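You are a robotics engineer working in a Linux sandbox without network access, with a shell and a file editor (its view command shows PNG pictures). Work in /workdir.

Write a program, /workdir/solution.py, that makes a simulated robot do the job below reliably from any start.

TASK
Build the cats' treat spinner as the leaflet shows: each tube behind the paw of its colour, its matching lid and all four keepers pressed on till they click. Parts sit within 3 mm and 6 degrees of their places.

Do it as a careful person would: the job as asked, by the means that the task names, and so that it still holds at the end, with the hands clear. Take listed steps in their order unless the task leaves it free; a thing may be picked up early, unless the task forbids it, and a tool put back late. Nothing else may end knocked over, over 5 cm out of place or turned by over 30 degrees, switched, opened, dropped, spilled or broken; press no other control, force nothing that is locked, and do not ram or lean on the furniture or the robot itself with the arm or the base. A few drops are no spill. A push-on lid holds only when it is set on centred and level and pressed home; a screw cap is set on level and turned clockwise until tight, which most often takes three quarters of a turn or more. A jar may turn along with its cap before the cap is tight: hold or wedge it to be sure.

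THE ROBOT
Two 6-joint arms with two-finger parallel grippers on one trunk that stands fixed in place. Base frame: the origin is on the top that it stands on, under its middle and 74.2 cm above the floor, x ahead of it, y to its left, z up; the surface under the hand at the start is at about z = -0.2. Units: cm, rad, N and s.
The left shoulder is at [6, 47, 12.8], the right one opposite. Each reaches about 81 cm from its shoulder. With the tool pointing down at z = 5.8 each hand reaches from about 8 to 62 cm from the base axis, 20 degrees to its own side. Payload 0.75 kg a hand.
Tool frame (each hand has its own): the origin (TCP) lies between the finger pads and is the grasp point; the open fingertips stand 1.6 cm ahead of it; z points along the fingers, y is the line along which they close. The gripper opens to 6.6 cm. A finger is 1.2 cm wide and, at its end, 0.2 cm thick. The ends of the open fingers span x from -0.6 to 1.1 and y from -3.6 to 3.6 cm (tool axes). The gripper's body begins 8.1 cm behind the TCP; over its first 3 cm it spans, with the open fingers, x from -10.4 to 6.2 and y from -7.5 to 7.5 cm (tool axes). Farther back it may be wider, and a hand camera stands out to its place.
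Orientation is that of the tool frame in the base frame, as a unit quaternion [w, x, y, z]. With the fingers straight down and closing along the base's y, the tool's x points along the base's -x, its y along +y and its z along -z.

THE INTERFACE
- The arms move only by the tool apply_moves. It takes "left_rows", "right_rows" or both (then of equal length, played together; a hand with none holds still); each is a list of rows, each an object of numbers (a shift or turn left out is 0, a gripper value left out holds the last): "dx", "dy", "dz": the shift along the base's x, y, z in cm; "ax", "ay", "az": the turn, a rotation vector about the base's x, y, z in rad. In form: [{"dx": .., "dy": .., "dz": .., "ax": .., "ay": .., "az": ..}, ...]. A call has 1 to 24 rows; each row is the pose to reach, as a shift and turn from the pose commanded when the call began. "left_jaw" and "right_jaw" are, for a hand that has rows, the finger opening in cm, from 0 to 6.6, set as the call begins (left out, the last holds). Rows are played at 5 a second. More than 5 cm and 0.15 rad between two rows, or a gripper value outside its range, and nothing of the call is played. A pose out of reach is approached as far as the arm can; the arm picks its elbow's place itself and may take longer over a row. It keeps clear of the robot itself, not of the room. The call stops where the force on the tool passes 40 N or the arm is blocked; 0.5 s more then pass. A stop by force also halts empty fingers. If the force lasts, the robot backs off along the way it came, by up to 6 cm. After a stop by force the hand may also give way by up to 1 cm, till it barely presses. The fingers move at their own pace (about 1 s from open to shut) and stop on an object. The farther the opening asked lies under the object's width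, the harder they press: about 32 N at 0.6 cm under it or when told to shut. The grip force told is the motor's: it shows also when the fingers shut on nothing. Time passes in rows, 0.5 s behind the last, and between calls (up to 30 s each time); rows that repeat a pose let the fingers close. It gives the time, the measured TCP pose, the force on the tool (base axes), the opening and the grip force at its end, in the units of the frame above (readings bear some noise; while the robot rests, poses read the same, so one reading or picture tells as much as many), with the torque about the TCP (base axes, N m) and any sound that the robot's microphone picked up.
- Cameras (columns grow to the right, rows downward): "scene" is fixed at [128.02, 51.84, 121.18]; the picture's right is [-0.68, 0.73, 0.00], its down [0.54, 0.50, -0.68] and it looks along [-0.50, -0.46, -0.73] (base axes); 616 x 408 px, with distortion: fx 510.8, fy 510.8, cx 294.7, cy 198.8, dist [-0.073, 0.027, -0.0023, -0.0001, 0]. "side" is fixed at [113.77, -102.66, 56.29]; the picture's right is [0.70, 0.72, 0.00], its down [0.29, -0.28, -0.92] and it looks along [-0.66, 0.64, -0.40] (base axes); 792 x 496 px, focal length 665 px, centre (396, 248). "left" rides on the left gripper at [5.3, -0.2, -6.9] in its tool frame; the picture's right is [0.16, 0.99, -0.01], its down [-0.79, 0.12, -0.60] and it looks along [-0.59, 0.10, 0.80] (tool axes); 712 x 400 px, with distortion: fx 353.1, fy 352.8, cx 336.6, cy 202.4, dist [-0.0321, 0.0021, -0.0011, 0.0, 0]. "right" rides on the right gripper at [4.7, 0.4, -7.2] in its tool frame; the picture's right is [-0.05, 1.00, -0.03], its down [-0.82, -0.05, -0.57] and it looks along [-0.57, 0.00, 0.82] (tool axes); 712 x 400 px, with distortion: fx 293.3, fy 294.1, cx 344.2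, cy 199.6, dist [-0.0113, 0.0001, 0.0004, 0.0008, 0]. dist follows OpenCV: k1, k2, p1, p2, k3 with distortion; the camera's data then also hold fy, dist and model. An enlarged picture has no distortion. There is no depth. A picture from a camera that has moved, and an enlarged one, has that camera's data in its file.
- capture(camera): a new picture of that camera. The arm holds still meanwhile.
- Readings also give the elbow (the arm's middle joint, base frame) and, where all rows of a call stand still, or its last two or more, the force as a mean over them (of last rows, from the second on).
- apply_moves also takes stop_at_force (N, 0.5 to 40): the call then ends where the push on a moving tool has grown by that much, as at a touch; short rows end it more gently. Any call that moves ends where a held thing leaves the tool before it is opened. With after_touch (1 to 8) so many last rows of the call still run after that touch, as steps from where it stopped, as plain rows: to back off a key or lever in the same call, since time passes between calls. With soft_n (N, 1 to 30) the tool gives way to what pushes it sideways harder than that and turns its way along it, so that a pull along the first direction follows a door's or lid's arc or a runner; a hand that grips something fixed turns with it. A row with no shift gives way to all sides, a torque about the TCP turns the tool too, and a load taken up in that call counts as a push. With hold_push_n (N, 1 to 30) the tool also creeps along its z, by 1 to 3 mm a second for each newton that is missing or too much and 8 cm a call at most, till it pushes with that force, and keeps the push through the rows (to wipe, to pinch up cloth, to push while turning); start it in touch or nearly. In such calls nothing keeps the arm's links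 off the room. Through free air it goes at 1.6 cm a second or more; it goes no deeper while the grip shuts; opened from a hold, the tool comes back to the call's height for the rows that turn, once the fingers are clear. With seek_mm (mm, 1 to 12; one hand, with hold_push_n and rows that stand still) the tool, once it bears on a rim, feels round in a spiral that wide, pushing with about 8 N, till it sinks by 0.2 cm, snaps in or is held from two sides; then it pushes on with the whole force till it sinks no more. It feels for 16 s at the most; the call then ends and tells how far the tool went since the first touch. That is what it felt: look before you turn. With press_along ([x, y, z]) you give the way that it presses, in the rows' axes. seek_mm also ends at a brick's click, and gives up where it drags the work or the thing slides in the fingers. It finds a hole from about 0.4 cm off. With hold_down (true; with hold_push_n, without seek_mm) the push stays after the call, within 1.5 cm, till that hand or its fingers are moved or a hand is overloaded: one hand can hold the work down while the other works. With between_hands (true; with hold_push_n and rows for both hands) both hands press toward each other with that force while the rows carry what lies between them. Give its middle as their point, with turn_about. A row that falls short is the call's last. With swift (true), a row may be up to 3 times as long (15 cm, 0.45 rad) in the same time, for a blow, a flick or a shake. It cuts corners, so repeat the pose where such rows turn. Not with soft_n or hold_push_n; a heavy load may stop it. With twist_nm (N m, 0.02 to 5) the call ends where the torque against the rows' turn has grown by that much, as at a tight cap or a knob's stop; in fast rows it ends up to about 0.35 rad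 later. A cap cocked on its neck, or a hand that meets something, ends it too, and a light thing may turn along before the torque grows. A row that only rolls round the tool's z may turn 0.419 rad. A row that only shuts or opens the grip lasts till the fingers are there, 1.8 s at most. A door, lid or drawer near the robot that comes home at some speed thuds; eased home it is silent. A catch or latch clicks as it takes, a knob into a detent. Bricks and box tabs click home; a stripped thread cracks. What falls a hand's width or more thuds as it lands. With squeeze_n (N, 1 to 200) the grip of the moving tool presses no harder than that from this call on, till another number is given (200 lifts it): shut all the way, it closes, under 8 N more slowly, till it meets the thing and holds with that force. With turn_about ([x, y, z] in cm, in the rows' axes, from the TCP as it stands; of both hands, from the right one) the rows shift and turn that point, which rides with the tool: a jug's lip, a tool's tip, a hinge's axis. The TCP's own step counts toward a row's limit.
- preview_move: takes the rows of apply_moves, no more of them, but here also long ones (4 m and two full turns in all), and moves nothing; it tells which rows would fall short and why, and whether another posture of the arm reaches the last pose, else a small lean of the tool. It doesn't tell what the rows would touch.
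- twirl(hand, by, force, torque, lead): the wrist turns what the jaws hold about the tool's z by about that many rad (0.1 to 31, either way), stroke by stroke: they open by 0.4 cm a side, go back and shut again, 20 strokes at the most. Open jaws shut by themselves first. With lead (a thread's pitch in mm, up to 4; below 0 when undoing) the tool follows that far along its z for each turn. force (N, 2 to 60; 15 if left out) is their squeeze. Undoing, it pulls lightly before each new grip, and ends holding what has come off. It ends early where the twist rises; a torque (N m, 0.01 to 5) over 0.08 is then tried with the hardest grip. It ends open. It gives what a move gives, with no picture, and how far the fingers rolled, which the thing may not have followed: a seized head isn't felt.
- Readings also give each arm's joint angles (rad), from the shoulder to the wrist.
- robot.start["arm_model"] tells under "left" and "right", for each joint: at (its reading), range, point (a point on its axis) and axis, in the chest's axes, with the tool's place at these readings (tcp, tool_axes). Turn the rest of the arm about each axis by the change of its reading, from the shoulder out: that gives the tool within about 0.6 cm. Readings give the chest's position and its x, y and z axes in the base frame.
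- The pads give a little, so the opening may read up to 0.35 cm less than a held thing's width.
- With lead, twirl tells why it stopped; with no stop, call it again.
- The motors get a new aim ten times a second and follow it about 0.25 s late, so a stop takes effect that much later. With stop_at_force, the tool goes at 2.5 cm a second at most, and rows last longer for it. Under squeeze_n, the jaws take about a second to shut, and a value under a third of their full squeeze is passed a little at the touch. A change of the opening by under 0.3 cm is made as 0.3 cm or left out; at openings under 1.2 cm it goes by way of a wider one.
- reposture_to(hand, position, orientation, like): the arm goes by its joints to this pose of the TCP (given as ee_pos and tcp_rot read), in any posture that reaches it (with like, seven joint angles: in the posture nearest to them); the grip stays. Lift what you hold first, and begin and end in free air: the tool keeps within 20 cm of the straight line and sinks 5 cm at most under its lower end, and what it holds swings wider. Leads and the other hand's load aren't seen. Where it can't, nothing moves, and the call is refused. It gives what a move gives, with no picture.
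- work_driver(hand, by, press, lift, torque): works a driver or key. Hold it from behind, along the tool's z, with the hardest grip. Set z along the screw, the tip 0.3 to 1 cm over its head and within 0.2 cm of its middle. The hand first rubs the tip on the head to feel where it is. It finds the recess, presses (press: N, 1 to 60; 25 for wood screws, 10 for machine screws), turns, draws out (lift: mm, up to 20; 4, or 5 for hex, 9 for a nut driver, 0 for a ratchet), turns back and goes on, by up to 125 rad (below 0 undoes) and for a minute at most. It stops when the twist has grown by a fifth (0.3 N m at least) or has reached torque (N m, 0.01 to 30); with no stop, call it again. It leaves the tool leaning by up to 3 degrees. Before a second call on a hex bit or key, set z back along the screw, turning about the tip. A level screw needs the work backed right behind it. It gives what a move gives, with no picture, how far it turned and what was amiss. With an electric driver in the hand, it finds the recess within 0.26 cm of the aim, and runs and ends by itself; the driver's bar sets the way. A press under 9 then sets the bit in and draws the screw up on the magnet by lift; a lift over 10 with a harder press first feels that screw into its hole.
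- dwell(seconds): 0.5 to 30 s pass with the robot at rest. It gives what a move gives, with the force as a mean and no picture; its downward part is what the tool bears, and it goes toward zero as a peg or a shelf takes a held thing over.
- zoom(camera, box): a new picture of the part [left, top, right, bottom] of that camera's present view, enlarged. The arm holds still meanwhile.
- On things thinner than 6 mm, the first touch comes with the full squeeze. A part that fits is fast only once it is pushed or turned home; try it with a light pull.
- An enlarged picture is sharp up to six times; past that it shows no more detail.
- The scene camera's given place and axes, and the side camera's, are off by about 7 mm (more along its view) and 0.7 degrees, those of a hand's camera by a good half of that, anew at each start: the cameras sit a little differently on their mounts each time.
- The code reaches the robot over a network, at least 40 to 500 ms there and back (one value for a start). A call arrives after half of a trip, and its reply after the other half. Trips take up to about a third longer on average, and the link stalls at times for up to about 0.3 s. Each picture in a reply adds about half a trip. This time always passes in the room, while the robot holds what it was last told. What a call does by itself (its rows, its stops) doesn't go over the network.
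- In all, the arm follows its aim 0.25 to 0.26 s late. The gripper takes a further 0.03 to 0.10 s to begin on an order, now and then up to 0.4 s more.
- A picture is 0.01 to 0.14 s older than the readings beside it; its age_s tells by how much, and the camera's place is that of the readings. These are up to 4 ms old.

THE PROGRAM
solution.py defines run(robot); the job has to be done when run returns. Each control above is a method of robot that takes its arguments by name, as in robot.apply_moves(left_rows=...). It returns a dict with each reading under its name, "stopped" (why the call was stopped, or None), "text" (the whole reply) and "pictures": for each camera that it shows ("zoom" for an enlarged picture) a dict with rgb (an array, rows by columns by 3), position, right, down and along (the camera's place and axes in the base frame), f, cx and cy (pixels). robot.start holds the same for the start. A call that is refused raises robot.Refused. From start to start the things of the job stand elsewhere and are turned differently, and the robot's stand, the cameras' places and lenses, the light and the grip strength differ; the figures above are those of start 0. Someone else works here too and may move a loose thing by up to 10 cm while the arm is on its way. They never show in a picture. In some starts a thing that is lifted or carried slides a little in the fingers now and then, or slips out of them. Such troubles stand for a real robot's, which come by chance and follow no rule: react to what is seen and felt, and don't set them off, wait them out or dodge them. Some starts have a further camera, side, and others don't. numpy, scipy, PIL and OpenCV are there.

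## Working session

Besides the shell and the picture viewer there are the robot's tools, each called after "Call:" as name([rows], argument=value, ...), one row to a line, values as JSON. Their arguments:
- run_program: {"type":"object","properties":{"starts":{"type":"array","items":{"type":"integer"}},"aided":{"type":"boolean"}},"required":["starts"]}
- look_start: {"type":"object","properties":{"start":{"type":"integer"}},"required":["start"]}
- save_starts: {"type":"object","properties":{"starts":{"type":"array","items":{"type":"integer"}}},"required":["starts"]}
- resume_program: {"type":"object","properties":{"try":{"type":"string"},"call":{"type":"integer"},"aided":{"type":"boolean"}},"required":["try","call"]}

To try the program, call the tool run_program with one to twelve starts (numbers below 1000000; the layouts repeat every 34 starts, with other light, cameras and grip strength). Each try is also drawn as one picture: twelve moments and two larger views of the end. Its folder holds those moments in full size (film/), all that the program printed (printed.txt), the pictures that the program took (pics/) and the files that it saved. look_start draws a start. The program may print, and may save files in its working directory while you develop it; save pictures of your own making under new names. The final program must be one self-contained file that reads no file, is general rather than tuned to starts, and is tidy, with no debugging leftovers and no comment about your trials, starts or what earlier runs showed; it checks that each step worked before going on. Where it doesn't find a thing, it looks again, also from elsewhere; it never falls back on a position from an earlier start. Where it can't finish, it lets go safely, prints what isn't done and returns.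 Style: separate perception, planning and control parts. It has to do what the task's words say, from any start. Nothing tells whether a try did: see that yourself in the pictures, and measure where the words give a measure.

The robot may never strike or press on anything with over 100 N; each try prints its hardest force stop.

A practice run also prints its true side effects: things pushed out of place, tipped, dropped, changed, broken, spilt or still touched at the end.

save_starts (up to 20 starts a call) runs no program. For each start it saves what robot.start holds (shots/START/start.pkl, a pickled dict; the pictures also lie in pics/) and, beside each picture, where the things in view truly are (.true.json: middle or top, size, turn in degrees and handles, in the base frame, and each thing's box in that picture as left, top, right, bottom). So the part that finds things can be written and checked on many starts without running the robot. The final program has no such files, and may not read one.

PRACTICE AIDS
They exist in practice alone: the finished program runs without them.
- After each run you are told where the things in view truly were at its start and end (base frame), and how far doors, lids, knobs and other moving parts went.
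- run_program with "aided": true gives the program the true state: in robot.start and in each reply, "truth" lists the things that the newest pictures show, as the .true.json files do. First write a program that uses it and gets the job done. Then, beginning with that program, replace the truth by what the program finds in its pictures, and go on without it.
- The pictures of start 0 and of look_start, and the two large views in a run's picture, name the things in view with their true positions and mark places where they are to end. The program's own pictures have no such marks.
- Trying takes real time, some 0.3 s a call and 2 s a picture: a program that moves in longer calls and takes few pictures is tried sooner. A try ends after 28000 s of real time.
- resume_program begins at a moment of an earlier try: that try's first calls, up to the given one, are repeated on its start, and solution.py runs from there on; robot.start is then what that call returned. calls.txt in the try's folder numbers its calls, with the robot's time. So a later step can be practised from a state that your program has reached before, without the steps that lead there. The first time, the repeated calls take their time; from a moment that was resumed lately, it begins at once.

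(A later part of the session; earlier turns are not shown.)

```bash
cd /workdir && ls -la . src dev data view | head -120 && cat src/00_head.py src/10_geometry.py
```

```text
.:
total 44
drwxr-xr-x 10 agent agent 4096 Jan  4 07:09 .
drwxr-xr-x 22 root  root  4096 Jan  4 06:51 ..
drwxr-xr-x  2 agent agent 4096 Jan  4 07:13 data
drwxr-xr-x  3 agent agent 4096 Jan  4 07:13 dev
drwxr-xr-x  2 agent agent 4096 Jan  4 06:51 pics
drwxr-xr-x 13 agent agent 4096 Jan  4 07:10 runs
drwxr-xr-x 36 agent agent 4096 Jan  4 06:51 shots
-rw-r--r--  1 agent agent 1302 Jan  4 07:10 solution.py
drwxr-xr-x  2 agent agent 4096 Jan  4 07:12 src
drwxr-xr-x  3 agent agent 4096 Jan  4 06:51 start0
drwxr-xr-x  2 agent agent 4096 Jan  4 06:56 view

data:
total 107904
drwxr-xr-x  2 agent agent     4096 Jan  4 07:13 .
drwxr-xr-x 10 agent agent     4096 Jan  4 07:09 ..
-rw-r--r--  1 agent agent    71897 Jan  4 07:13 armerr.pkl
-rw-r--r--  1 agent agent     2042 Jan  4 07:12 mounts.pkl
-rw-r--r--  1 agent agent 17102270 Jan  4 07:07 s1015.pkl
-rw-r--r--  1 agent agent 18938655 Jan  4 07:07 s107.pkl
-rw-r--r--  1 agent agent 18491607 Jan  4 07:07 s2022.pkl
-rw-r--r--  1 agent agent 19098955 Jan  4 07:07 s3.pkl
-rw-r--r--  1 agent agent 18453307 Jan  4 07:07 s35.pkl
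-rw-r--r--  1 agent agent 18311166 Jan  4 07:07 s7.pkl

dev:
total 60
drwxr-xr-x  3 agent agent 4096 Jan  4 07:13 .
drwxr-xr-x 10 agent agent 4096 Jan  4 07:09 ..
drwxr-xr-x  2 agent agent 4096 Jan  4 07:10 __pycache__
-rw-r--r--  1 agent agent 1555 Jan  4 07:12 armerr.py
-rw-r--r--  1 agent agent 1754 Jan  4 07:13 armfit.py
-rw-r--r--  1 agent agent 5168 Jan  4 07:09 dims.py
-rw-r--r--  1 agent agent 1544 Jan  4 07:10 dims2.py
-rw-r--r--  1 agent agent 2689 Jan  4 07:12 dims3.py
-rw-r--r--  1 agent agent 4290 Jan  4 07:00 kin0.py
-rw-r--r--  1 agent agent  904 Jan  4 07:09 lib.py
-rw-r--r--  1 agent agent  213 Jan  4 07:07 load.py
-rw-r--r--  1 agent agent  938 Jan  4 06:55 mont.py
-rw-r--r--  1 agent agent  302 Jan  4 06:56 truth.py

src:
total 48
drwxr-xr-x  2 agent agent  4096 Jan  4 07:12 .
drwxr-xr-x 10 agent agent  4096 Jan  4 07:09 ..
-rw-r--r--  1 agent agent   570 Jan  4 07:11 00_head.py
-rw-r--r--  1 agent agent  9892 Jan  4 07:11 10_geometry.py
-rw-r--r--  1 agent agent  7429 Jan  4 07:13 20_shapes.py
-rw-r--r--  1 agent agent 14472 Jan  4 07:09 30_vision.py

view:
total 3568
drwxr-xr-x  2 agent agent    4096 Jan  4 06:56 .
drwxr-xr-x 10 agent agent    4096 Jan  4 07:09 ..
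-rw-r--r--  1 agent agent 1361751 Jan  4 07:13 m1.png
-rw-r--r--  1 agent agent 2280366 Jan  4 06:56 m2.png
"""Builds the cats' treat spinner in the leaflet's order: uprights, tubes, keepers, lids.

Perception fits edge models of the parts to the pictures of all cameras. Planning picks
a hand, a grasp and a free way for each part. Control guides the part by sight until it
is over its seat, then feels it in and presses it home. Units are cm, rad, N and s.
"""
import itertools
from dataclasses import dataclass, field

import cv2
import numpy as np
from scipy.ndimage import gaussian_filter1d
from scipy.spatial import ConvexHull
from scipy.spatial.transform import Rotation
# ======================================================================================
# Geometry
# ======================================================================================

X, Y, Z = np.eye(3)
DEG = np.pi / 180


def unit(vectors):
    return vectors / np.maximum(np.linalg.norm(vectors, axis=-1, keepdims=True), 1e-9)


def length(vectors):
    return np.linalg.norm(vectors, axis=-1)


def dots(a, b):
    return np.sum(a * b, axis=-1)


def wrap(angle, period=2 * np.pi):
    return (angle + period / 2) % period - period / 2


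def ramp(value, zero, one):
    return np.clip((value - zero) / (one - zero), 0, 1)


def turn(vector):
    return cv2.Rodrigues(np.asarray(vector, float))[0]


def turn_vector(matrix):
    return Rotation.from_matrix(matrix).as_rotvec()


def pose(place=(0, 0, 0), axes=None):
    result = np.eye(4)
    result[:3, 3] = place
    if axes is not None:
        result[:3, :3] = axes
    return result


def inverse(frame):
    return pose(-frame[:3, :3].T @ frame[:3, 3], frame[:3, :3].T)


def shifted(frame, shift):
    return pose(frame[:3, 3] + shift, frame[:3, :3])


def carry(frame, points):
    return np.asarray(points) @ frame[:3, :3].T + frame[:3, 3]


def from_twist(twist):
    return pose(twist[:3], turn(twist[3:6]))


def to_twist(frame):
    return np.r_[frame[:3, 3], turn_vector(frame[:3, :3])]


def difference(start, end):
    """The shift and turn, in base axes, that lead from one pose to another."""
    return np.r_[end[:3, 3] - start[:3, 3], turn_vector(end[:3, :3] @ start[:3, :3].T)]


def moved(frame, step):
    return pose(frame[:3, 3] + step[:3], turn(step[3:]) @ frame[:3, :3])


def heading(vector):
    return np.arctan2(vector[1], vector[0])


def lean(frame):
    return np.arccos(np.clip(frame[2, 2], -1, 1))


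class Shape:
    """A rigid thing as convex solids and as short pieces of the edges that show on it.

    A piece of edge has a point, a direction, the normals of the two faces that meet in
    it, the radius with which it is rounded, its length, a weight and the thing's tone.
    """

    def __init__(self, tone, step):
        self.tone, self.step = tone, step
        self.pieces, self.solids, self.skin = [], [], []

    def piece(self, point, along, faces, size, radius=0.0, weight=1.0, tone=None):
        tone = TONES.index(tone or self.tone)
        self.pieces.append(np.r_[point, along, faces[0], faces[1], radius, size, weight, tone])

    def line(self, start, end, faces, step=None, **style):
        start, span = np.array(start, float), np.subtract(end, start)
        count = max(1, round(length(span) / (step or self.step)))
        for share in (np.arange(count) + 0.5) / count:
            self.piece(start + share * span, unit(span), faces, length(span) / count, **style)

    def ring(self, centre, axis, radius, hole=False, arc=(0, 2 * np.pi), **style):
        """The rim of a disc or of a hole that faces along the axis."""
        first = X if abs(axis[0]) < 0.5 else Y
        second = np.cross(np.abs(axis), first)
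        span = arc[1] - arc[0]
        count = max(round(span * radius / self.step), round(span * 1.6))
        for angle in arc[0] + span * (np.arange(count) + 0.5) / count:
            out = np.cos(angle) * first + np.sin(angle) * second
            self.piece(centre + radius * out, np.cross(axis, out), (axis, -out if hole else out),
                       span * radius / count, **style)

    def outline(self, centre, size, corner=0.0, kind="rim", up=Z, **style):
        """A level rectangle with round corners: a rim, the rim of a hole or a print."""
        centre, half = np.array(centre, float), np.r_[size, 0] / 2
        for out in (X, Y, -X, -Y):
            along = np.cross(Z, out)
            reach = along * (abs(along @ half) - corner)
            side = {"rim": out, "hole": -out, "print": 0.01 * out - up}[kind]
            self.line(centre + out * half - reach, centre + out * half + reach, (up, side), **style)
            if corner and kind == "rim" and "radius" not in style:
                arc = (heading(out), heading(out) + np.pi / 2)
                self.ring(centre + (out + along) * (half - corner), up, corner, arc=arc, **style)

    def block(self, centre, size, axes=np.eye(3)):
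        """A solid box without edges."""
        normals = np.r_[axes.T, -axes.T]
        self.solids.append(np.c_[normals, normals @ centre + np.tile(size, 2) / 2])
        grid = [np.linspace(-side / 2, side / 2, 2 + int(side / (3 * self.step))) for side in size]
        self.skin.extend(centre + axes @ point for point in itertools.product(*grid))

    def hull(self, corners):
        """A convex solid without edges."""
        hull = ConvexHull(corners)
        self.solids.append(np.unique(hull.equations.round(6), axis=0) * (1, 1, 1, -1))
        self.skin.extend(np.array(corners, float))

    def box(self, centre, size, radius=0.0, **style):
        self.block(centre, np.array(size) - 0.6 * radius)
        half = np.array(size) / 2 - radius
        for along, first, second in ((X, Y, Z), (Y, Z, X), (Z, X, Y)):
            for a, b in itertools.product((first, -first), (second, -second)):
                middle = centre + (a + b) * half
                self.line(middle - along * half, middle + along * half, (a, b),
                          radius=radius, **style)

    def cylinder(self, start, end, radius, rims=(True, True), **style):
        start, end = np.array(start, float), np.array(end, float)
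        axis = unit(end - start)
        first = X if abs(axis[0]) < 0.5 else Y
        round_about = np.array([turn(axis * k * np.pi / 6) @ first for k in range(12)])
        for k in range(0, 12, 3):
            self.line(start, end, (round_about[k], round_about[k - 3]), radius=radius, **style)
        for shown, centre, out in zip(rims, (start, end), (-axis, axis)):
            if shown:
                self.ring(centre, out, radius, **style)
        walls = np.c_[round_about, round_about @ start + 0.975 * radius]
        self.solids.append(np.r_[walls, [np.r_[axis, axis @ end], np.r_[-axis, -axis @ start]]])
        for centre in np.linspace(start, end, 2 + int(length(end - start) / 2)):
            self.skin.extend(centre + radius * round_about[::1 if radius > 1 else 3])

    def finish(self):
        self.pieces = np.array(self.pieces).reshape(-1, 16)
        self.first_planes = np.cumsum([0] + [len(solid) for solid in self.solids[:-1]])
        self.planes = np.vstack(self.solids)
        self.skin = np.array(self.skin)
        self.low, self.high = self.skin.min(axis=0), self.skin.max(axis=0)
        return self

    def distance(self, points):
        """A lower bound on how far the points lie outside the thing."""
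        gaps = points @ self.planes[:, :3].T - self.planes[:, 3]
        return np.maximum.reduceat(gaps, self.first_planes, axis=-1).min(axis=-1)

    def hides(self, points, eye, margin):
        """Which of the points the thing, grown by the margin, hides from the eye."""
        gaps = self.planes[:, 3] + margin - points @ self.planes[:, :3].T
        rates = (eye - points) @ self.planes[:, :3].T
        shares = gaps / np.where(np.abs(rates) < 1e-9, 1e-9, rates)
        enter = np.maximum.reduceat(np.where(rates < 0, shares, 0), self.first_planes, axis=1)
        leave = np.minimum.reduceat(np.where(rates < 0, 1, shares), self.first_planes, axis=1)
        return np.any(np.maximum(enter, 0) < np.minimum(leave, 1), axis=1)


class Frame:
    """A pose within a parent frame, with what is believed of it ahead of the next look.

    The belief is a mean and a covariance over shift, turn (own axes) and relative size.
    """

    def __init__(self, local=None, parent=None):
        self.parent, self.size = parent, 1.0
        self.believe(np.eye(4) if local is None else local, 0, 0)

    def believe(self, local, shift, twist, size=0.0):
        """Sets the pose; the spreads of its shift and turn are given in the parent's axes."""
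        self.local, self.mean, self.mean_size = local.copy(), local.copy(), self.size
        self.cov = np.zeros((7, 7))
        for first, spread in ((0, shift), (3, twist)):
            root = local[:3, :3].T * spread
            self.cov[first:first + 3, first:first + 3] = root @ root.T
        self.cov[6, 6] = size ** 2
        self.cov += 1e-12 * np.eye(7)
        self.fitted_cov = self.cov.copy()

    def attach(self, parent, world, shift, twist):
        self.parent = parent
        self.believe(inverse(parent.world) @ world, shift, twist)

    def nudge(self, step):
        self.local = self.local @ from_twist(step)
        self.size *= np.exp(step[6])

    def offset(self):
        return np.r_[to_twist(inverse(self.mean) @ self.local), np.log(self.size / self.mean_size)]

    def lineage(self):
        return [self] + (self.parent.lineage() if self.parent else [])

    @property
    def world(self):
        return self.parent.world @ self.local if self.parent else self.local

    @property
    def place(self):
        return self.world[:3, 3]


class Body(Frame):
    """A frame with a shape. Its margin is how much it is grown where it hides others."""

    def __init__(self, kind, shape, local=None, parent=None, size=1.0, margin=-0.04):
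        super().__init__(local, parent)
        self.kind, self.shape, self.margin = kind, shape, margin
        self.size = self.mean_size = size

    @property
    def centre(self):
        return carry(self.world, self.size * (self.shape.low + self.shape.high) / 2)

    def skin(self):
        return carry(self.world, self.size * self.shape.skin)

    def own(self, points):
        return carry(inverse(self.world), points) / self.size

    def distance(self, points):
        return self.size * self.shape.distance(self.own(points))

    def hides(self, points, eye):
        return self.shape.hides(self.own(points), self.own(eye), self.margin)
```

```bash
cd /workdir && cat src/20_shapes.py src/30_vision.py
```

```text
# ======================================================================================
# The things: their shapes at size 1 (the kit's true size is measured on the board)
# ======================================================================================

COLOURS = ("teal", "orange", "yellow")
TONES = ("any", "dark", "pale", "wood") + COLOURS
HUES = {  # middle of the hue and half its width in degrees, least saturation
    "wood": (30, 22, 0.25), "teal": (180, 28, 0.35), "orange": (20, 14, 0.45),
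    "yellow": (55, 13, 0.45)}

BOARD_SIZE, BOARD_TOP, SOCKET_FLOOR, PITCH, PAW_ROW = (27.0, 13.0), 2.6, 0.6, 7.0, -4.28
UPRIGHT_SIZE, SLOT_WIDTH, SLOT_DEPTH = (1.4, 3.6, 13.0), 0.95, 2.8
TUBE_RADIUS, TUBE_HEIGHT, AXLE_HEIGHT, PIN_RADIUS = 1.85, 10.0, 6.6, 0.4
CAP_SIZE, TONGUE_SIZE = (2.0, 4.2, 1.3), (1.2, 0.84, 1.6)
LID_RADIUS, LID_HEIGHT, LID_DEPTH = 2.23, 1.3, 0.95
TRAY_FLOOR = 0.53


def board_shape():
    shape = Shape("wood", 0.6)
    for cut in ((0, 2, 0), (2, 0, 0), (0.8, 0.8, 0)):
        shape.block(Z * BOARD_TOP / 2, np.r_[BOARD_SIZE, BOARD_TOP] - cut)
    shape.outline(Z * BOARD_TOP, BOARD_SIZE, 1.3)
    for k in range(4):
        shape.outline(((k - 1.5) * PITCH, 0, BOARD_TOP), (1.5, 3.67), kind="hole", step=0.45)
    for k in range(3):
        shape.outline(((k - 1) * PITCH, PAW_ROW, BOARD_TOP + 0.02), (3.46, 3.46), 0.4,
                      kind="print", tone="pale")
    return shape.finish()


def upright_shape():
    """The origin is under the foot; x runs through the slot."""
    shape = Shape("wood", 0.45)
    thick, wide, high = UPRIGHT_SIZE
    floor, bevel, prong = high - SLOT_DEPTH, 0.18, (wide - SLOT_WIDTH) / 2
    shape.block(Z * floor / 2, (thick, wide, floor))
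    shape.outline((0, 0, 0), (thick, wide), up=-Z)
    for face in (X, -X):
        bottom = face * thick / 2 + Z * floor
        shape.line(bottom - Y * SLOT_WIDTH / 2, bottom + Y * SLOT_WIDTH / 2, (face, Z), step=0.3)
    for end in (Y, -Y):
        shape.block(end * (wide - prong) / 2 + Z * (floor + SLOT_DEPTH / 2 - 0.05),
                    (thick, prong, SLOT_DEPTH - 0.1))
        outer, inner = end * wide / 2 + Z * high, end * (SLOT_WIDTH / 2 + bevel) + Z * high
        shape.line(outer - X * thick / 2, outer + X * thick / 2, (end, Z), step=0.3)
        shape.line(inner - X * thick / 2, inner + X * thick / 2, (Z, unit(Z - end)), weight=0.5)
        for face in (X, -X):
            corner = face * (thick / 2 - 0.05) + end * (wide / 2 - 0.05)
            shape.line(corner, corner + Z * high, (face, end), radius=0.05)
            cheek = face * thick / 2 + end * SLOT_WIDTH / 2
            shape.line(cheek + Z * floor, cheek + Z * (high - bevel), (face, -end))
            shape.line(inner + face * thick / 2, outer + face * thick / 2, (face, Z), step=0.3)
    return shape.finish()


def tube_shape(colour):
    """The origin is in the middle of the axle, which runs along x."""
    shape = Shape(colour, 0.45)
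    mouth = Z * (TUBE_HEIGHT - AXLE_HEIGHT)
    shape.cylinder(-Z * AXLE_HEIGHT, mouth, TUBE_RADIUS)
    shape.ring(mouth, Z, 1.55, hole=True)
    shape.step = 0.28
    for out in (X, -X):
        shape.cylinder(out * TUBE_RADIUS, out * 2.65, 0.7, (False, True))
        shape.cylinder(out * 2.65, out * 3.45, PIN_RADIUS, (False, True), tone="any")
    return shape.finish()


def keeper_shape():
    """The origin is where the tongue leaves the cap; y runs along the cap."""
    shape = Shape("dark", 0.3)
    shape.box(Z * CAP_SIZE[2] / 2, CAP_SIZE, 0.32)
    shape.box(-Z * (TONGUE_SIZE[2] / 2 - 0.15), np.add(TONGUE_SIZE, 0.3 * Z), 0.2)
    return shape.finish()


def lid_shape(colour):
    """The origin is in the middle of the open underside."""
    shape = Shape(colour, 0.4)
    shape.cylinder((0, 0, 0), Z * (LID_HEIGHT - 0.08), LID_RADIUS, (False, False))
    shape.ring(Z * 0.02, -Z, LID_RADIUS - 0.05)
    shape.ring(Z * (LID_HEIGHT - 0.02), Z, LID_RADIUS - 0.05)
    shape.ring(Z * LID_HEIGHT, Z, 0.63, hole=True)
    shape.ring(Z * 0, -Z, 1.98, hole=True)
    return shape.finish()


def tray_shape(side, holders):
    shape = Shape("wood", 1.2)
    shape.block(Z * (TRAY_FLOOR - 0.1) / 2, (side - 0.3, side - 0.3, TRAY_FLOOR - 0.1))
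    for out in (X, Y, -X, -Y):
        along = np.cross(Z, out)
        crest, half = out * (side / 2 - 0.28) + Z * 1.2, along * (side / 2 - 1)
        shape.block(out * (side / 2 - 0.28) + Z * 0.7, np.abs(0.4 * out + side * along) + Z * 1.4)
        for face in (out, -out):
            shape.line(crest - half, crest + half, (Z, face), radius=0.28, weight=0.25)
    if holders:
        for y in (-9.6, -3.2, 3.2, 9.6):
            for x, size in ((-5.55, (4.6, 2.4, 1.8)), (5.97, (1.9, 2.2, 1.6))):
                shape.box(np.array([x, y, 0.5 + size[2] / 2]), size, 0.1, weight=0.25)
    return shape.finish()


def leaflet_shape():
    """The origin is under the middle of the front edge; the leaflet faces along x."""
    shape = Shape("pale", 2.0)
    rise = np.array([-12.6, 0, 25.2])
    up, front = unit(rise), unit(np.cross(Y, rise))
    shape.block(rise / 2 - 0.25 * front, (0.5, 40, length(rise)), np.c_[front, Y, up])
    shape.block(np.array([-9.2, 0, 0.1]), (18.4, 40, 0.2))
    shape.line(rise - 20 * Y, rise + 20 * Y, (front, 0.01 * up - front))
    shape.line(0.2 * Z - 20 * Y, 0.2 * Z + 20 * Y, (front, -0.01 * up - front))
    for out in (Y, -Y):
        shape.line(20 * out, 20 * out + rise, (front, 0.01 * out - front))
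    return shape.finish()


def basket_shape():
    shape = Shape("pale", 2.0)
    shape.block(Z * 5.5, (31, 23, 11))
    shape.outline(Z * 11, (31, 23), 2.5, kind="print")
    shape.outline(Z * 0.3, (31.2, 23.2), 2.5, up=-Z, radius=0.0, weight=0.5)
    return shape.finish()


FINGER_TIP = 1.6
WIDEST = 6.6


def finger_shape(side):
    """In tool axes, with the origin moved along y to the fingertip's inner face."""
    shape = Shape("dark", 0.25)
    mirror = np.array([1, side, 1])
    sections = (  # z, then x near the camera, x away from it and y of the inner and outer face
        (FINGER_TIP, (0.5, -0.5, 0.0), (0.5, -0.5, 0.15)),
        (-3.4, (2.05, -2.33, 0.5), (1.52, -2.0, 2.35)),
        (-4.9, (2.85, -2.85, 0.65), (2.75, -2.8, 2.8)),
        (-6.1, (2.8, -2.85, 0.75), (2.8, -2.85, 2.85)),
        (-7.6, (2.1, -2.1, 0.75), (2.1, -2.1, 2.85)))
    loops = [np.array([(face[k], face[2], z) for k in (0, 1) for face in faces]) * mirror
             for z, *faces in sections]
    for front, back in zip(loops, loops[1:]):
        shape.hull(np.r_[front, back])
    between = np.linspace(loops[0], loops[1], 7)
    shape.skin.extend(between[1:-1].reshape(-1, 3))
    near_in, near_out, far_in, _ = loops[0]
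    shape.line(near_out, between[4, 1], (unit(X + 0.3 * Z), unit(side * Y + 0.45 * Z)))
    shape.line(far_in, between[5, 2], (unit(0.3 * Z - X), -side * Y))
    shape.line(far_in, near_in, (Z, -side * Y), step=0.15)
    shape.line(near_in, near_out, (Z, X), step=0.1)
    return shape.finish()


def palm_shape(lens):
    """The rail, the housings, the wrist and the hand camera behind its lens, in tool axes."""
    shape = Shape("dark", 0.55)
    for centre, size in (((0, 0, -9.1), (4.4, 15, 3)), ((-0.6, 0, -12.2), (6, 5.4, 4)),
                         ((-7, 0, -12), (7, 5.4, 4.4)), ((0, 0, -18), (5.4, 5.6, 8))):
        shape.block(np.array(centre, float), size)
    shape.block(carry(lens, -1.45 * Z), (1.7, 1.7, 1.7), lens[:3, :3])
    return shape.finish()
# ======================================================================================
# Perception: pictures, edges, searching and fitting
# ======================================================================================

def hue_saturation_value(rgb):
    hsv = cv2.cvtColor(np.asarray(rgb, np.float32).reshape(1, -1, 3) / 255, cv2.COLOR_RGB2HSV)
    return np.moveaxis(hsv.reshape(np.shape(rgb)), -1, 0)


def tone_match(rgb, tone):
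    """How well colours fit a tone, from 0 to 1."""
    hue, saturation, value = hue_saturation_value(rgb)
    if tone == "any":
        return np.ones_like(hue)
    if tone == "dark":
        return ramp(saturation * value, 0.16, 0.09) * ramp(value, 0.75, 0.55)
    if tone == "pale":
        return ramp(saturation, 0.4, 0.22) * ramp(value, 0.15, 0.3)
    middle, width, least = HUES[tone]
    return (ramp(np.abs(wrap(hue - middle, 360)), width + 7, width)
            * ramp(saturation, least - 0.15, least))


class View:
    """A picture without distortion, and the frame on which its camera sits."""

    def __init__(self, camera, picture, frame, mount=np.eye(4)):
        self.camera, self.frame, self.mount = camera, frame, mount
        self.focal = np.array([picture["f"], picture.get("fy", picture["f"])])
        self.middle = np.array([picture["cx"], picture["cy"]]) - 0.5
        self.rgb = cv2.GaussianBlur(picture["rgb"].astype(np.float32), (0, 0), 0.9)
        self.extent = np.array(self.rgb.shape[1::-1])
        light = np.log(self.rgb + 50)
        self.slopes = [cv2.Scharr(light, -1, 1 - k, k, scale=1 / 32) for k in (0, 1)]
        self.grain = float(np.median(length(self.slopes[0][::3, ::3])))
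        self.maps = {}

    @property
    def world(self):
        return self.frame.world @ self.mount

    def project(self, points):
        seen = carry(inverse(self.world), points)
        depth = seen[..., 2]
        return self.middle + self.focal * seen[..., :2] / np.maximum(depth, 0.5)[..., None], depth

    def shows(self, points, border=3):
        pixels, depth = self.project(points)
        inside = np.all((pixels > border) & (pixels < self.extent - 1 - border), axis=-1)
        return inside & (depth > 2)

    def colours(self, points):
        return sample(self.rgb, self.project(points)[0][None])[0]

    def strength(self, across, along):
        """From the colour slopes across and along a line, how much of an edge it is (0 to 1)."""
        edge = np.maximum(length(across) - 1.5 * length(along), 0) ** 2
        return edge / (edge + (0.01 + 2 * self.grain) ** 2)

    def edge_map(self, direction, reach):
        """Where there is an edge with this normal, in twelfths of pi, within reach pixels."""
        if direction not in self.maps:
            c, s = np.float32([np.cos(direction * np.pi / 12), np.sin(direction * np.pi / 12)])
            dx, dy = self.slopes
            self.maps[direction] = self.strength(c * dx + s * dy, c * dy - s * dx)
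        if (direction, reach) not in self.maps:
            disc = cv2.getStructuringElement(cv2.MORPH_ELLIPSE, (reach | 1, reach | 1))
            spread = cv2.GaussianBlur(cv2.dilate(self.maps[direction], disc), (0, 0), 0.4 * reach)
            self.maps[direction, reach] = spread - 0.5 * cv2.blur(spread, (8 * reach + 9,) * 2)
        return self.maps[direction, reach]

    def tone_map(self, tone):
        if tone not in self.maps:
            self.maps[tone] = (0.1 + 0.9 * tone_match(self.rgb, tone)).astype(np.float32)
        return self.maps[tone]


def sample(image, pixels):
    return cv2.remap(image, pixels.astype(np.float32), None, cv2.INTER_LINEAR,
                     borderMode=cv2.BORDER_REPLICATE)


class Trace:
    """The pieces of a body's edges that a view should show, and what it shows near them."""

    def __init__(self, view, body, screens, clip=True):
        self.view, self.body = view, body
        camera, world, pieces = view.world, body.world, body.shape.pieces
        points = carry(world, body.size * pieces[:, :3])
        along, first, second = (pieces[:, k:k + 3] @ world[:3, :3].T for k in (3, 6, 9))
        radius, size = body.size * pieces[:, 12], body.size * pieces[:, 13]
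        to_eye = camera[:3, 3] - points
        square = to_eye - along * dots(to_eye, along)[:, None]
        facing = np.array([dots(first, unit(square)), dots(second, unit(square))])
        crease = facing.min(axis=0) > 0
        side = np.cross(along, unit(square))
        side *= np.where(dots(side, first + second) < 0, -1, 1)[:, None]
        near = np.minimum(radius / length(square), 0.9)[:, None]
        graze = side * np.sqrt(1 - near ** 2) + unit(square) * near
        points = points + radius[:, None] * np.where(crease[:, None], unit(first + second), graze)
        keep = np.where(crease, (radius < 0.12) & (facing.min(axis=0) > 0.12),
                        facing.max(axis=0) > 0.05) & (length(square) > 0.25 * length(to_eye))
        if clip:
            keep &= view.shows(points)
        for screen in screens:
            if keep.any():
                keep[keep] = ~screen.hides(points[keep], camera[:3, 3])
        self.index = np.flatnonzero(keep)
        self.points, self.crease, self.side = points[keep], crease[keep], side[keep]
        self.tones = pieces[keep, 15].astype(int)
        self.pixels, depth = view.project(self.points)
        run = view.project(self.points + 0.01 * along[keep])[0] - self.pixels
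        out = view.project(self.points + 0.01 * self.side)[0] - self.pixels
        self.along = unit(run)
        self.normal = self.along[:, ::-1] * (1, -1)
        self.normal *= np.where(dots(self.normal, out) < 0, -1, 1)[:, None]
        self.span = 100 * length(run) * size[keep]
        self.zoom = view.focal[0] / depth
        self.weight = pieces[keep, 14] * np.where(self.crease, 0.6, 1) * ramp(self.span, 0, 2)
        self.noise = np.hypot(0.5, self.zoom * (0.015 + 0.5 * self.crease * radius[keep]))
        slope = np.c_[self.normal * view.focal, -dots(self.normal, self.pixels - view.middle)]
        self.slope = slope @ camera[:3, :3].T / depth[:, None]

    def __len__(self):
        return len(self.points)

    def jacobian(self, frame):
        """How the pieces move across their edges, in pixels, as the frame is nudged."""
        sign = (frame in self.body.lineage()) - (frame in self.view.frame.lineage())
        if not sign and frame is not self.body:
            return np.zeros((len(self), 7))
        world = frame.world
        lever = self.points - world[:3, 3]
        return np.c_[sign * self.slope @ world[:3, :3],
                     sign * np.cross(lever, self.slope) @ world[:3, :3],
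                     (frame is self.body) * dots(lever, self.slope)]

    def scan(self, reach):
        """Finds the edges across each piece: their strengths and offsets, pixel by pixel."""
        view, steps = self.view, np.arange(-reach - 3, reach + 4)
        lines = self.pixels[:, None] + steps[:, None] * self.normal[:, None]
        stride = (np.clip(self.span, 3, 16)[:, None] * self.along)[:, None]
        taps = [lines + share * stride for share in (-0.4, -0.2, 0, 0.2, 0.4)]
        dx, dy = (np.mean([sample(slope, tap) for tap in taps], axis=0) for slope in view.slopes)
        nx, ny = self.normal.T[:, :, None, None]
        height = length(nx * dx + ny * dy)
        before, here, after = height[:, 2:-4], height[:, 3:-3], height[:, 4:-2]
        peak = (here > before) & (here >= after)
        vertex = 0.5 * (before - after) / np.minimum(before + after - 2 * here, -1e-9)
        self.offsets = steps[3:-3] + np.where(peak, vertex, 0)
        strongest = cv2.dilate(height, np.ones((1, 7)))[:, 3:-3]
        strength = view.strength(nx * dx + ny * dy, nx * dy - ny * dx)[:, 3:-3]
        self.peaks = peak * strength * ramp(here / (strongest + 1e-9), 0.15, 0.6)
        colours = sample(view.rgb, lines)
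        for tone in np.unique(self.tones):
            rows = self.tones == tone
            match = tone_match(colours[rows], TONES[tone])
            self.peaks[rows] *= 0.1 + 0.9 * match[:, :-6]
        self.reach = reach
        return self

    def support(self):
        """For each piece, how well an edge of the picture lies on it (0 to 1)."""
        return np.max(self.peaks * np.exp(-(self.offsets / (3 * self.noise[:, None])) ** 2), axis=1)


def trace_all(views, bodies, screens):
    traces = (Trace(view, body, screens) for view in views for body in bodies)
    return [trace for trace in traces if len(trace)]


def support(views, body, screens):
    """The share of a body's visible edges that the views bear out, and their summed weight."""
    traces = [trace.scan(6) for trace in trace_all(views, [body], screens)]
    seen = sum(trace.weight.sum() for trace in traces)
    return sum(trace.weight @ trace.support() for trace in traces) / max(seen, 1e-6), seen


def align(views, bodies, screens, frame, tries=1500):
    """Searches at random, within what is believed of a frame, for where its edges match."""
    traces = [trace for trace in trace_all(views, bodies, screens) if trace.jacobian(frame).any()]
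    if not traces:
        return
    root, start = np.linalg.cholesky(frame.cov), frame.offset()
    jacobian = np.vstack([trace.jacobian(frame) for trace in traces])
    spread = length(jacobian @ root)
    reach = int(np.clip(3.5 * spread.max(), 6, 150))
    peaks = np.vstack([trace.scan(reach).peaks for trace in traces])
    weight = np.concatenate([trace.weight for trace in traces])
    groups = np.repeat(np.arange(len(traces)), [len(trace) for trace in traces])
    chosen = slice(None, None, 1 + len(peaks) // 500)
    peaks, weight, groups, jacobian, spread = (
        values[chosen] for values in (peaks, weight, groups, jacobian, spread))
    weight *= min(1, 60 / weight.sum())
    random = np.random.default_rng(0)
    swarm = np.r_[[np.linalg.solve(root, start)], 1.2 * random.standard_normal((2 * tries, 7))]
    rows = np.arange(len(peaks)) * peaks.shape[1]
    for heat in (0.35, 0.25, 0.17, 0.11, 0.07, 0.04):
        merit = np.zeros(peaks.shape, np.float32)
        for group in np.unique(groups):
            blur = max(1.2, 0.8 * heat * np.median(spread[groups == group]))
            near = gaussian_filter1d(peaks[groups == group], blur, mode="constant") * 2.5 * blur
            merit[groups == group] = np.log(0.2 + np.minimum(near, 1))
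        moves = ((swarm @ root.T - start) @ jacobian.T + reach + 0.5).astype(int)
        scores = merit.ravel()[rows + np.clip(moves, 0, 2 * reach)] @ weight
        best = swarm[np.argsort(0.5 * dots(swarm, swarm) - scores)[:tries // 40]]
        brood = np.repeat(best, 40, axis=0)
        scatter = heat * random.uniform(0.2, 1.5, (len(brood), 1))
        swarm = np.r_[best, brood + scatter * random.standard_normal(brood.shape)]
    frame.nudge(root @ best[0] - start)


def refine(views, bodies, screens, frames, widths=(4.0, 2.0, 1.2)):
    """Adjusts the frames together, by robust least squares, so that the edges meet."""
    prior = np.zeros((7 * len(frames),) * 2)
    for k, frame in enumerate(frames):
        prior[7 * k:7 * k + 7, 7 * k:7 * k + 7] = np.linalg.inv(frame.cov)
    stiffness = prior
    for width in widths:
        traces = [trace.scan(int(4 * width + 2)) for trace in trace_all(views, bodies, screens)]
        if not traces:
            break
        jacobian = np.vstack([np.hstack([t.jacobian(frame) for frame in frames]) for t in traces])
        peaks, offsets, noise, weight = (
            np.concatenate([getattr(trace, name) for trace in traces])
            for name in ("peaks", "offsets", "noise", "weight"))
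        start = np.concatenate([frame.offset() for frame in frames])
        step, rows = np.zeros(len(start)), np.arange(len(peaks))
        for narrowing in (1.3, 1.0, 0.8, 0.7):
            miss = (offsets - (jacobian @ step)[:, None]) / (width * narrowing * noise[:, None])
            pull = peaks / (1 + 0.5 * miss ** 2) ** 2
            best = pull.argmax(axis=1)
            weighted = jacobian.T * (0.3 * weight * pull[rows, best] / noise ** 2)
            stiffness = prior + weighted @ jacobian
            step = np.linalg.solve(stiffness, weighted @ offsets[rows, best] - prior @ start)
        for frame, part in zip(frames, step.reshape(-1, 7)):
            frame.nudge(part)
    cov = np.linalg.inv(stiffness)
    for k, frame in enumerate(frames):
        frame.fitted_cov = cov[7 * k:7 * k + 7, 7 * k:7 * k + 7]


def sweep(views, body, poses, reach, step, count):
    """Slides a body in each of the poses over a level square; gives the best (score, pose)."""
    cells = 2 * int(reach / step) + 1
    level = body.parent.world[:3, :3]
    across = step * level[:, :2]
    corner = -(cells // 2) * across.sum(axis=1)
    flags = cv2.INTER_NEAREST | cv2.WARP_INVERSE_MAP
    scores = np.zeros((len(poses), cells, cells), np.float32)
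    for score, local in zip(scores, poses):
        body.local, total = local, 1e-6
        for view in views:
            trace, camera = Trace(view, body, [body], clip=False), view.world
            lens = np.c_[np.r_[np.diag(view.focal), [[0, 0]]], np.r_[view.middle, 1]]
            lens = lens @ camera[:3, :3].T
            slack = max(2, round(1.2 * step * view.focal[0] / view.project(body.place)[1]))
            directions = np.round(heading(trace.normal.T) * 12 / np.pi).astype(int) % 12
            for k in range(0, len(trace), 1 + len(trace) // 70):
                on_edge = trace.points[k] + corner - camera[:3, 3]
                within = on_edge - trace.side[k] * (1.5 + 0.6 * slack) / trace.zoom[k]
                edge, tone = (
                    cv2.warpPerspective(image, lens @ np.c_[across, point], (cells, cells),
                                        flags=flags)
                    for image, point in ((view.edge_map(directions[k], slack), on_edge),
                                         (view.tone_map(TONES[trace.tones[k]]), within)))
                score += trace.weight[k] * edge * tone
                total += trace.weight[k]
        score /= total
    best = scores.max(axis=0)
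    rows, columns = np.nonzero(best >= cv2.dilate(best, np.ones((5, 5))))
    found = []
    for k in np.argsort(-best[rows, columns])[:count]:
        row, column = rows[k], columns[k]
        shift = step * np.array([column - cells // 2, row - cells // 2, 0])
        found.append((best[row, column], shifted(poses[scores[:, row, column].argmax()], shift)))
    return found
```

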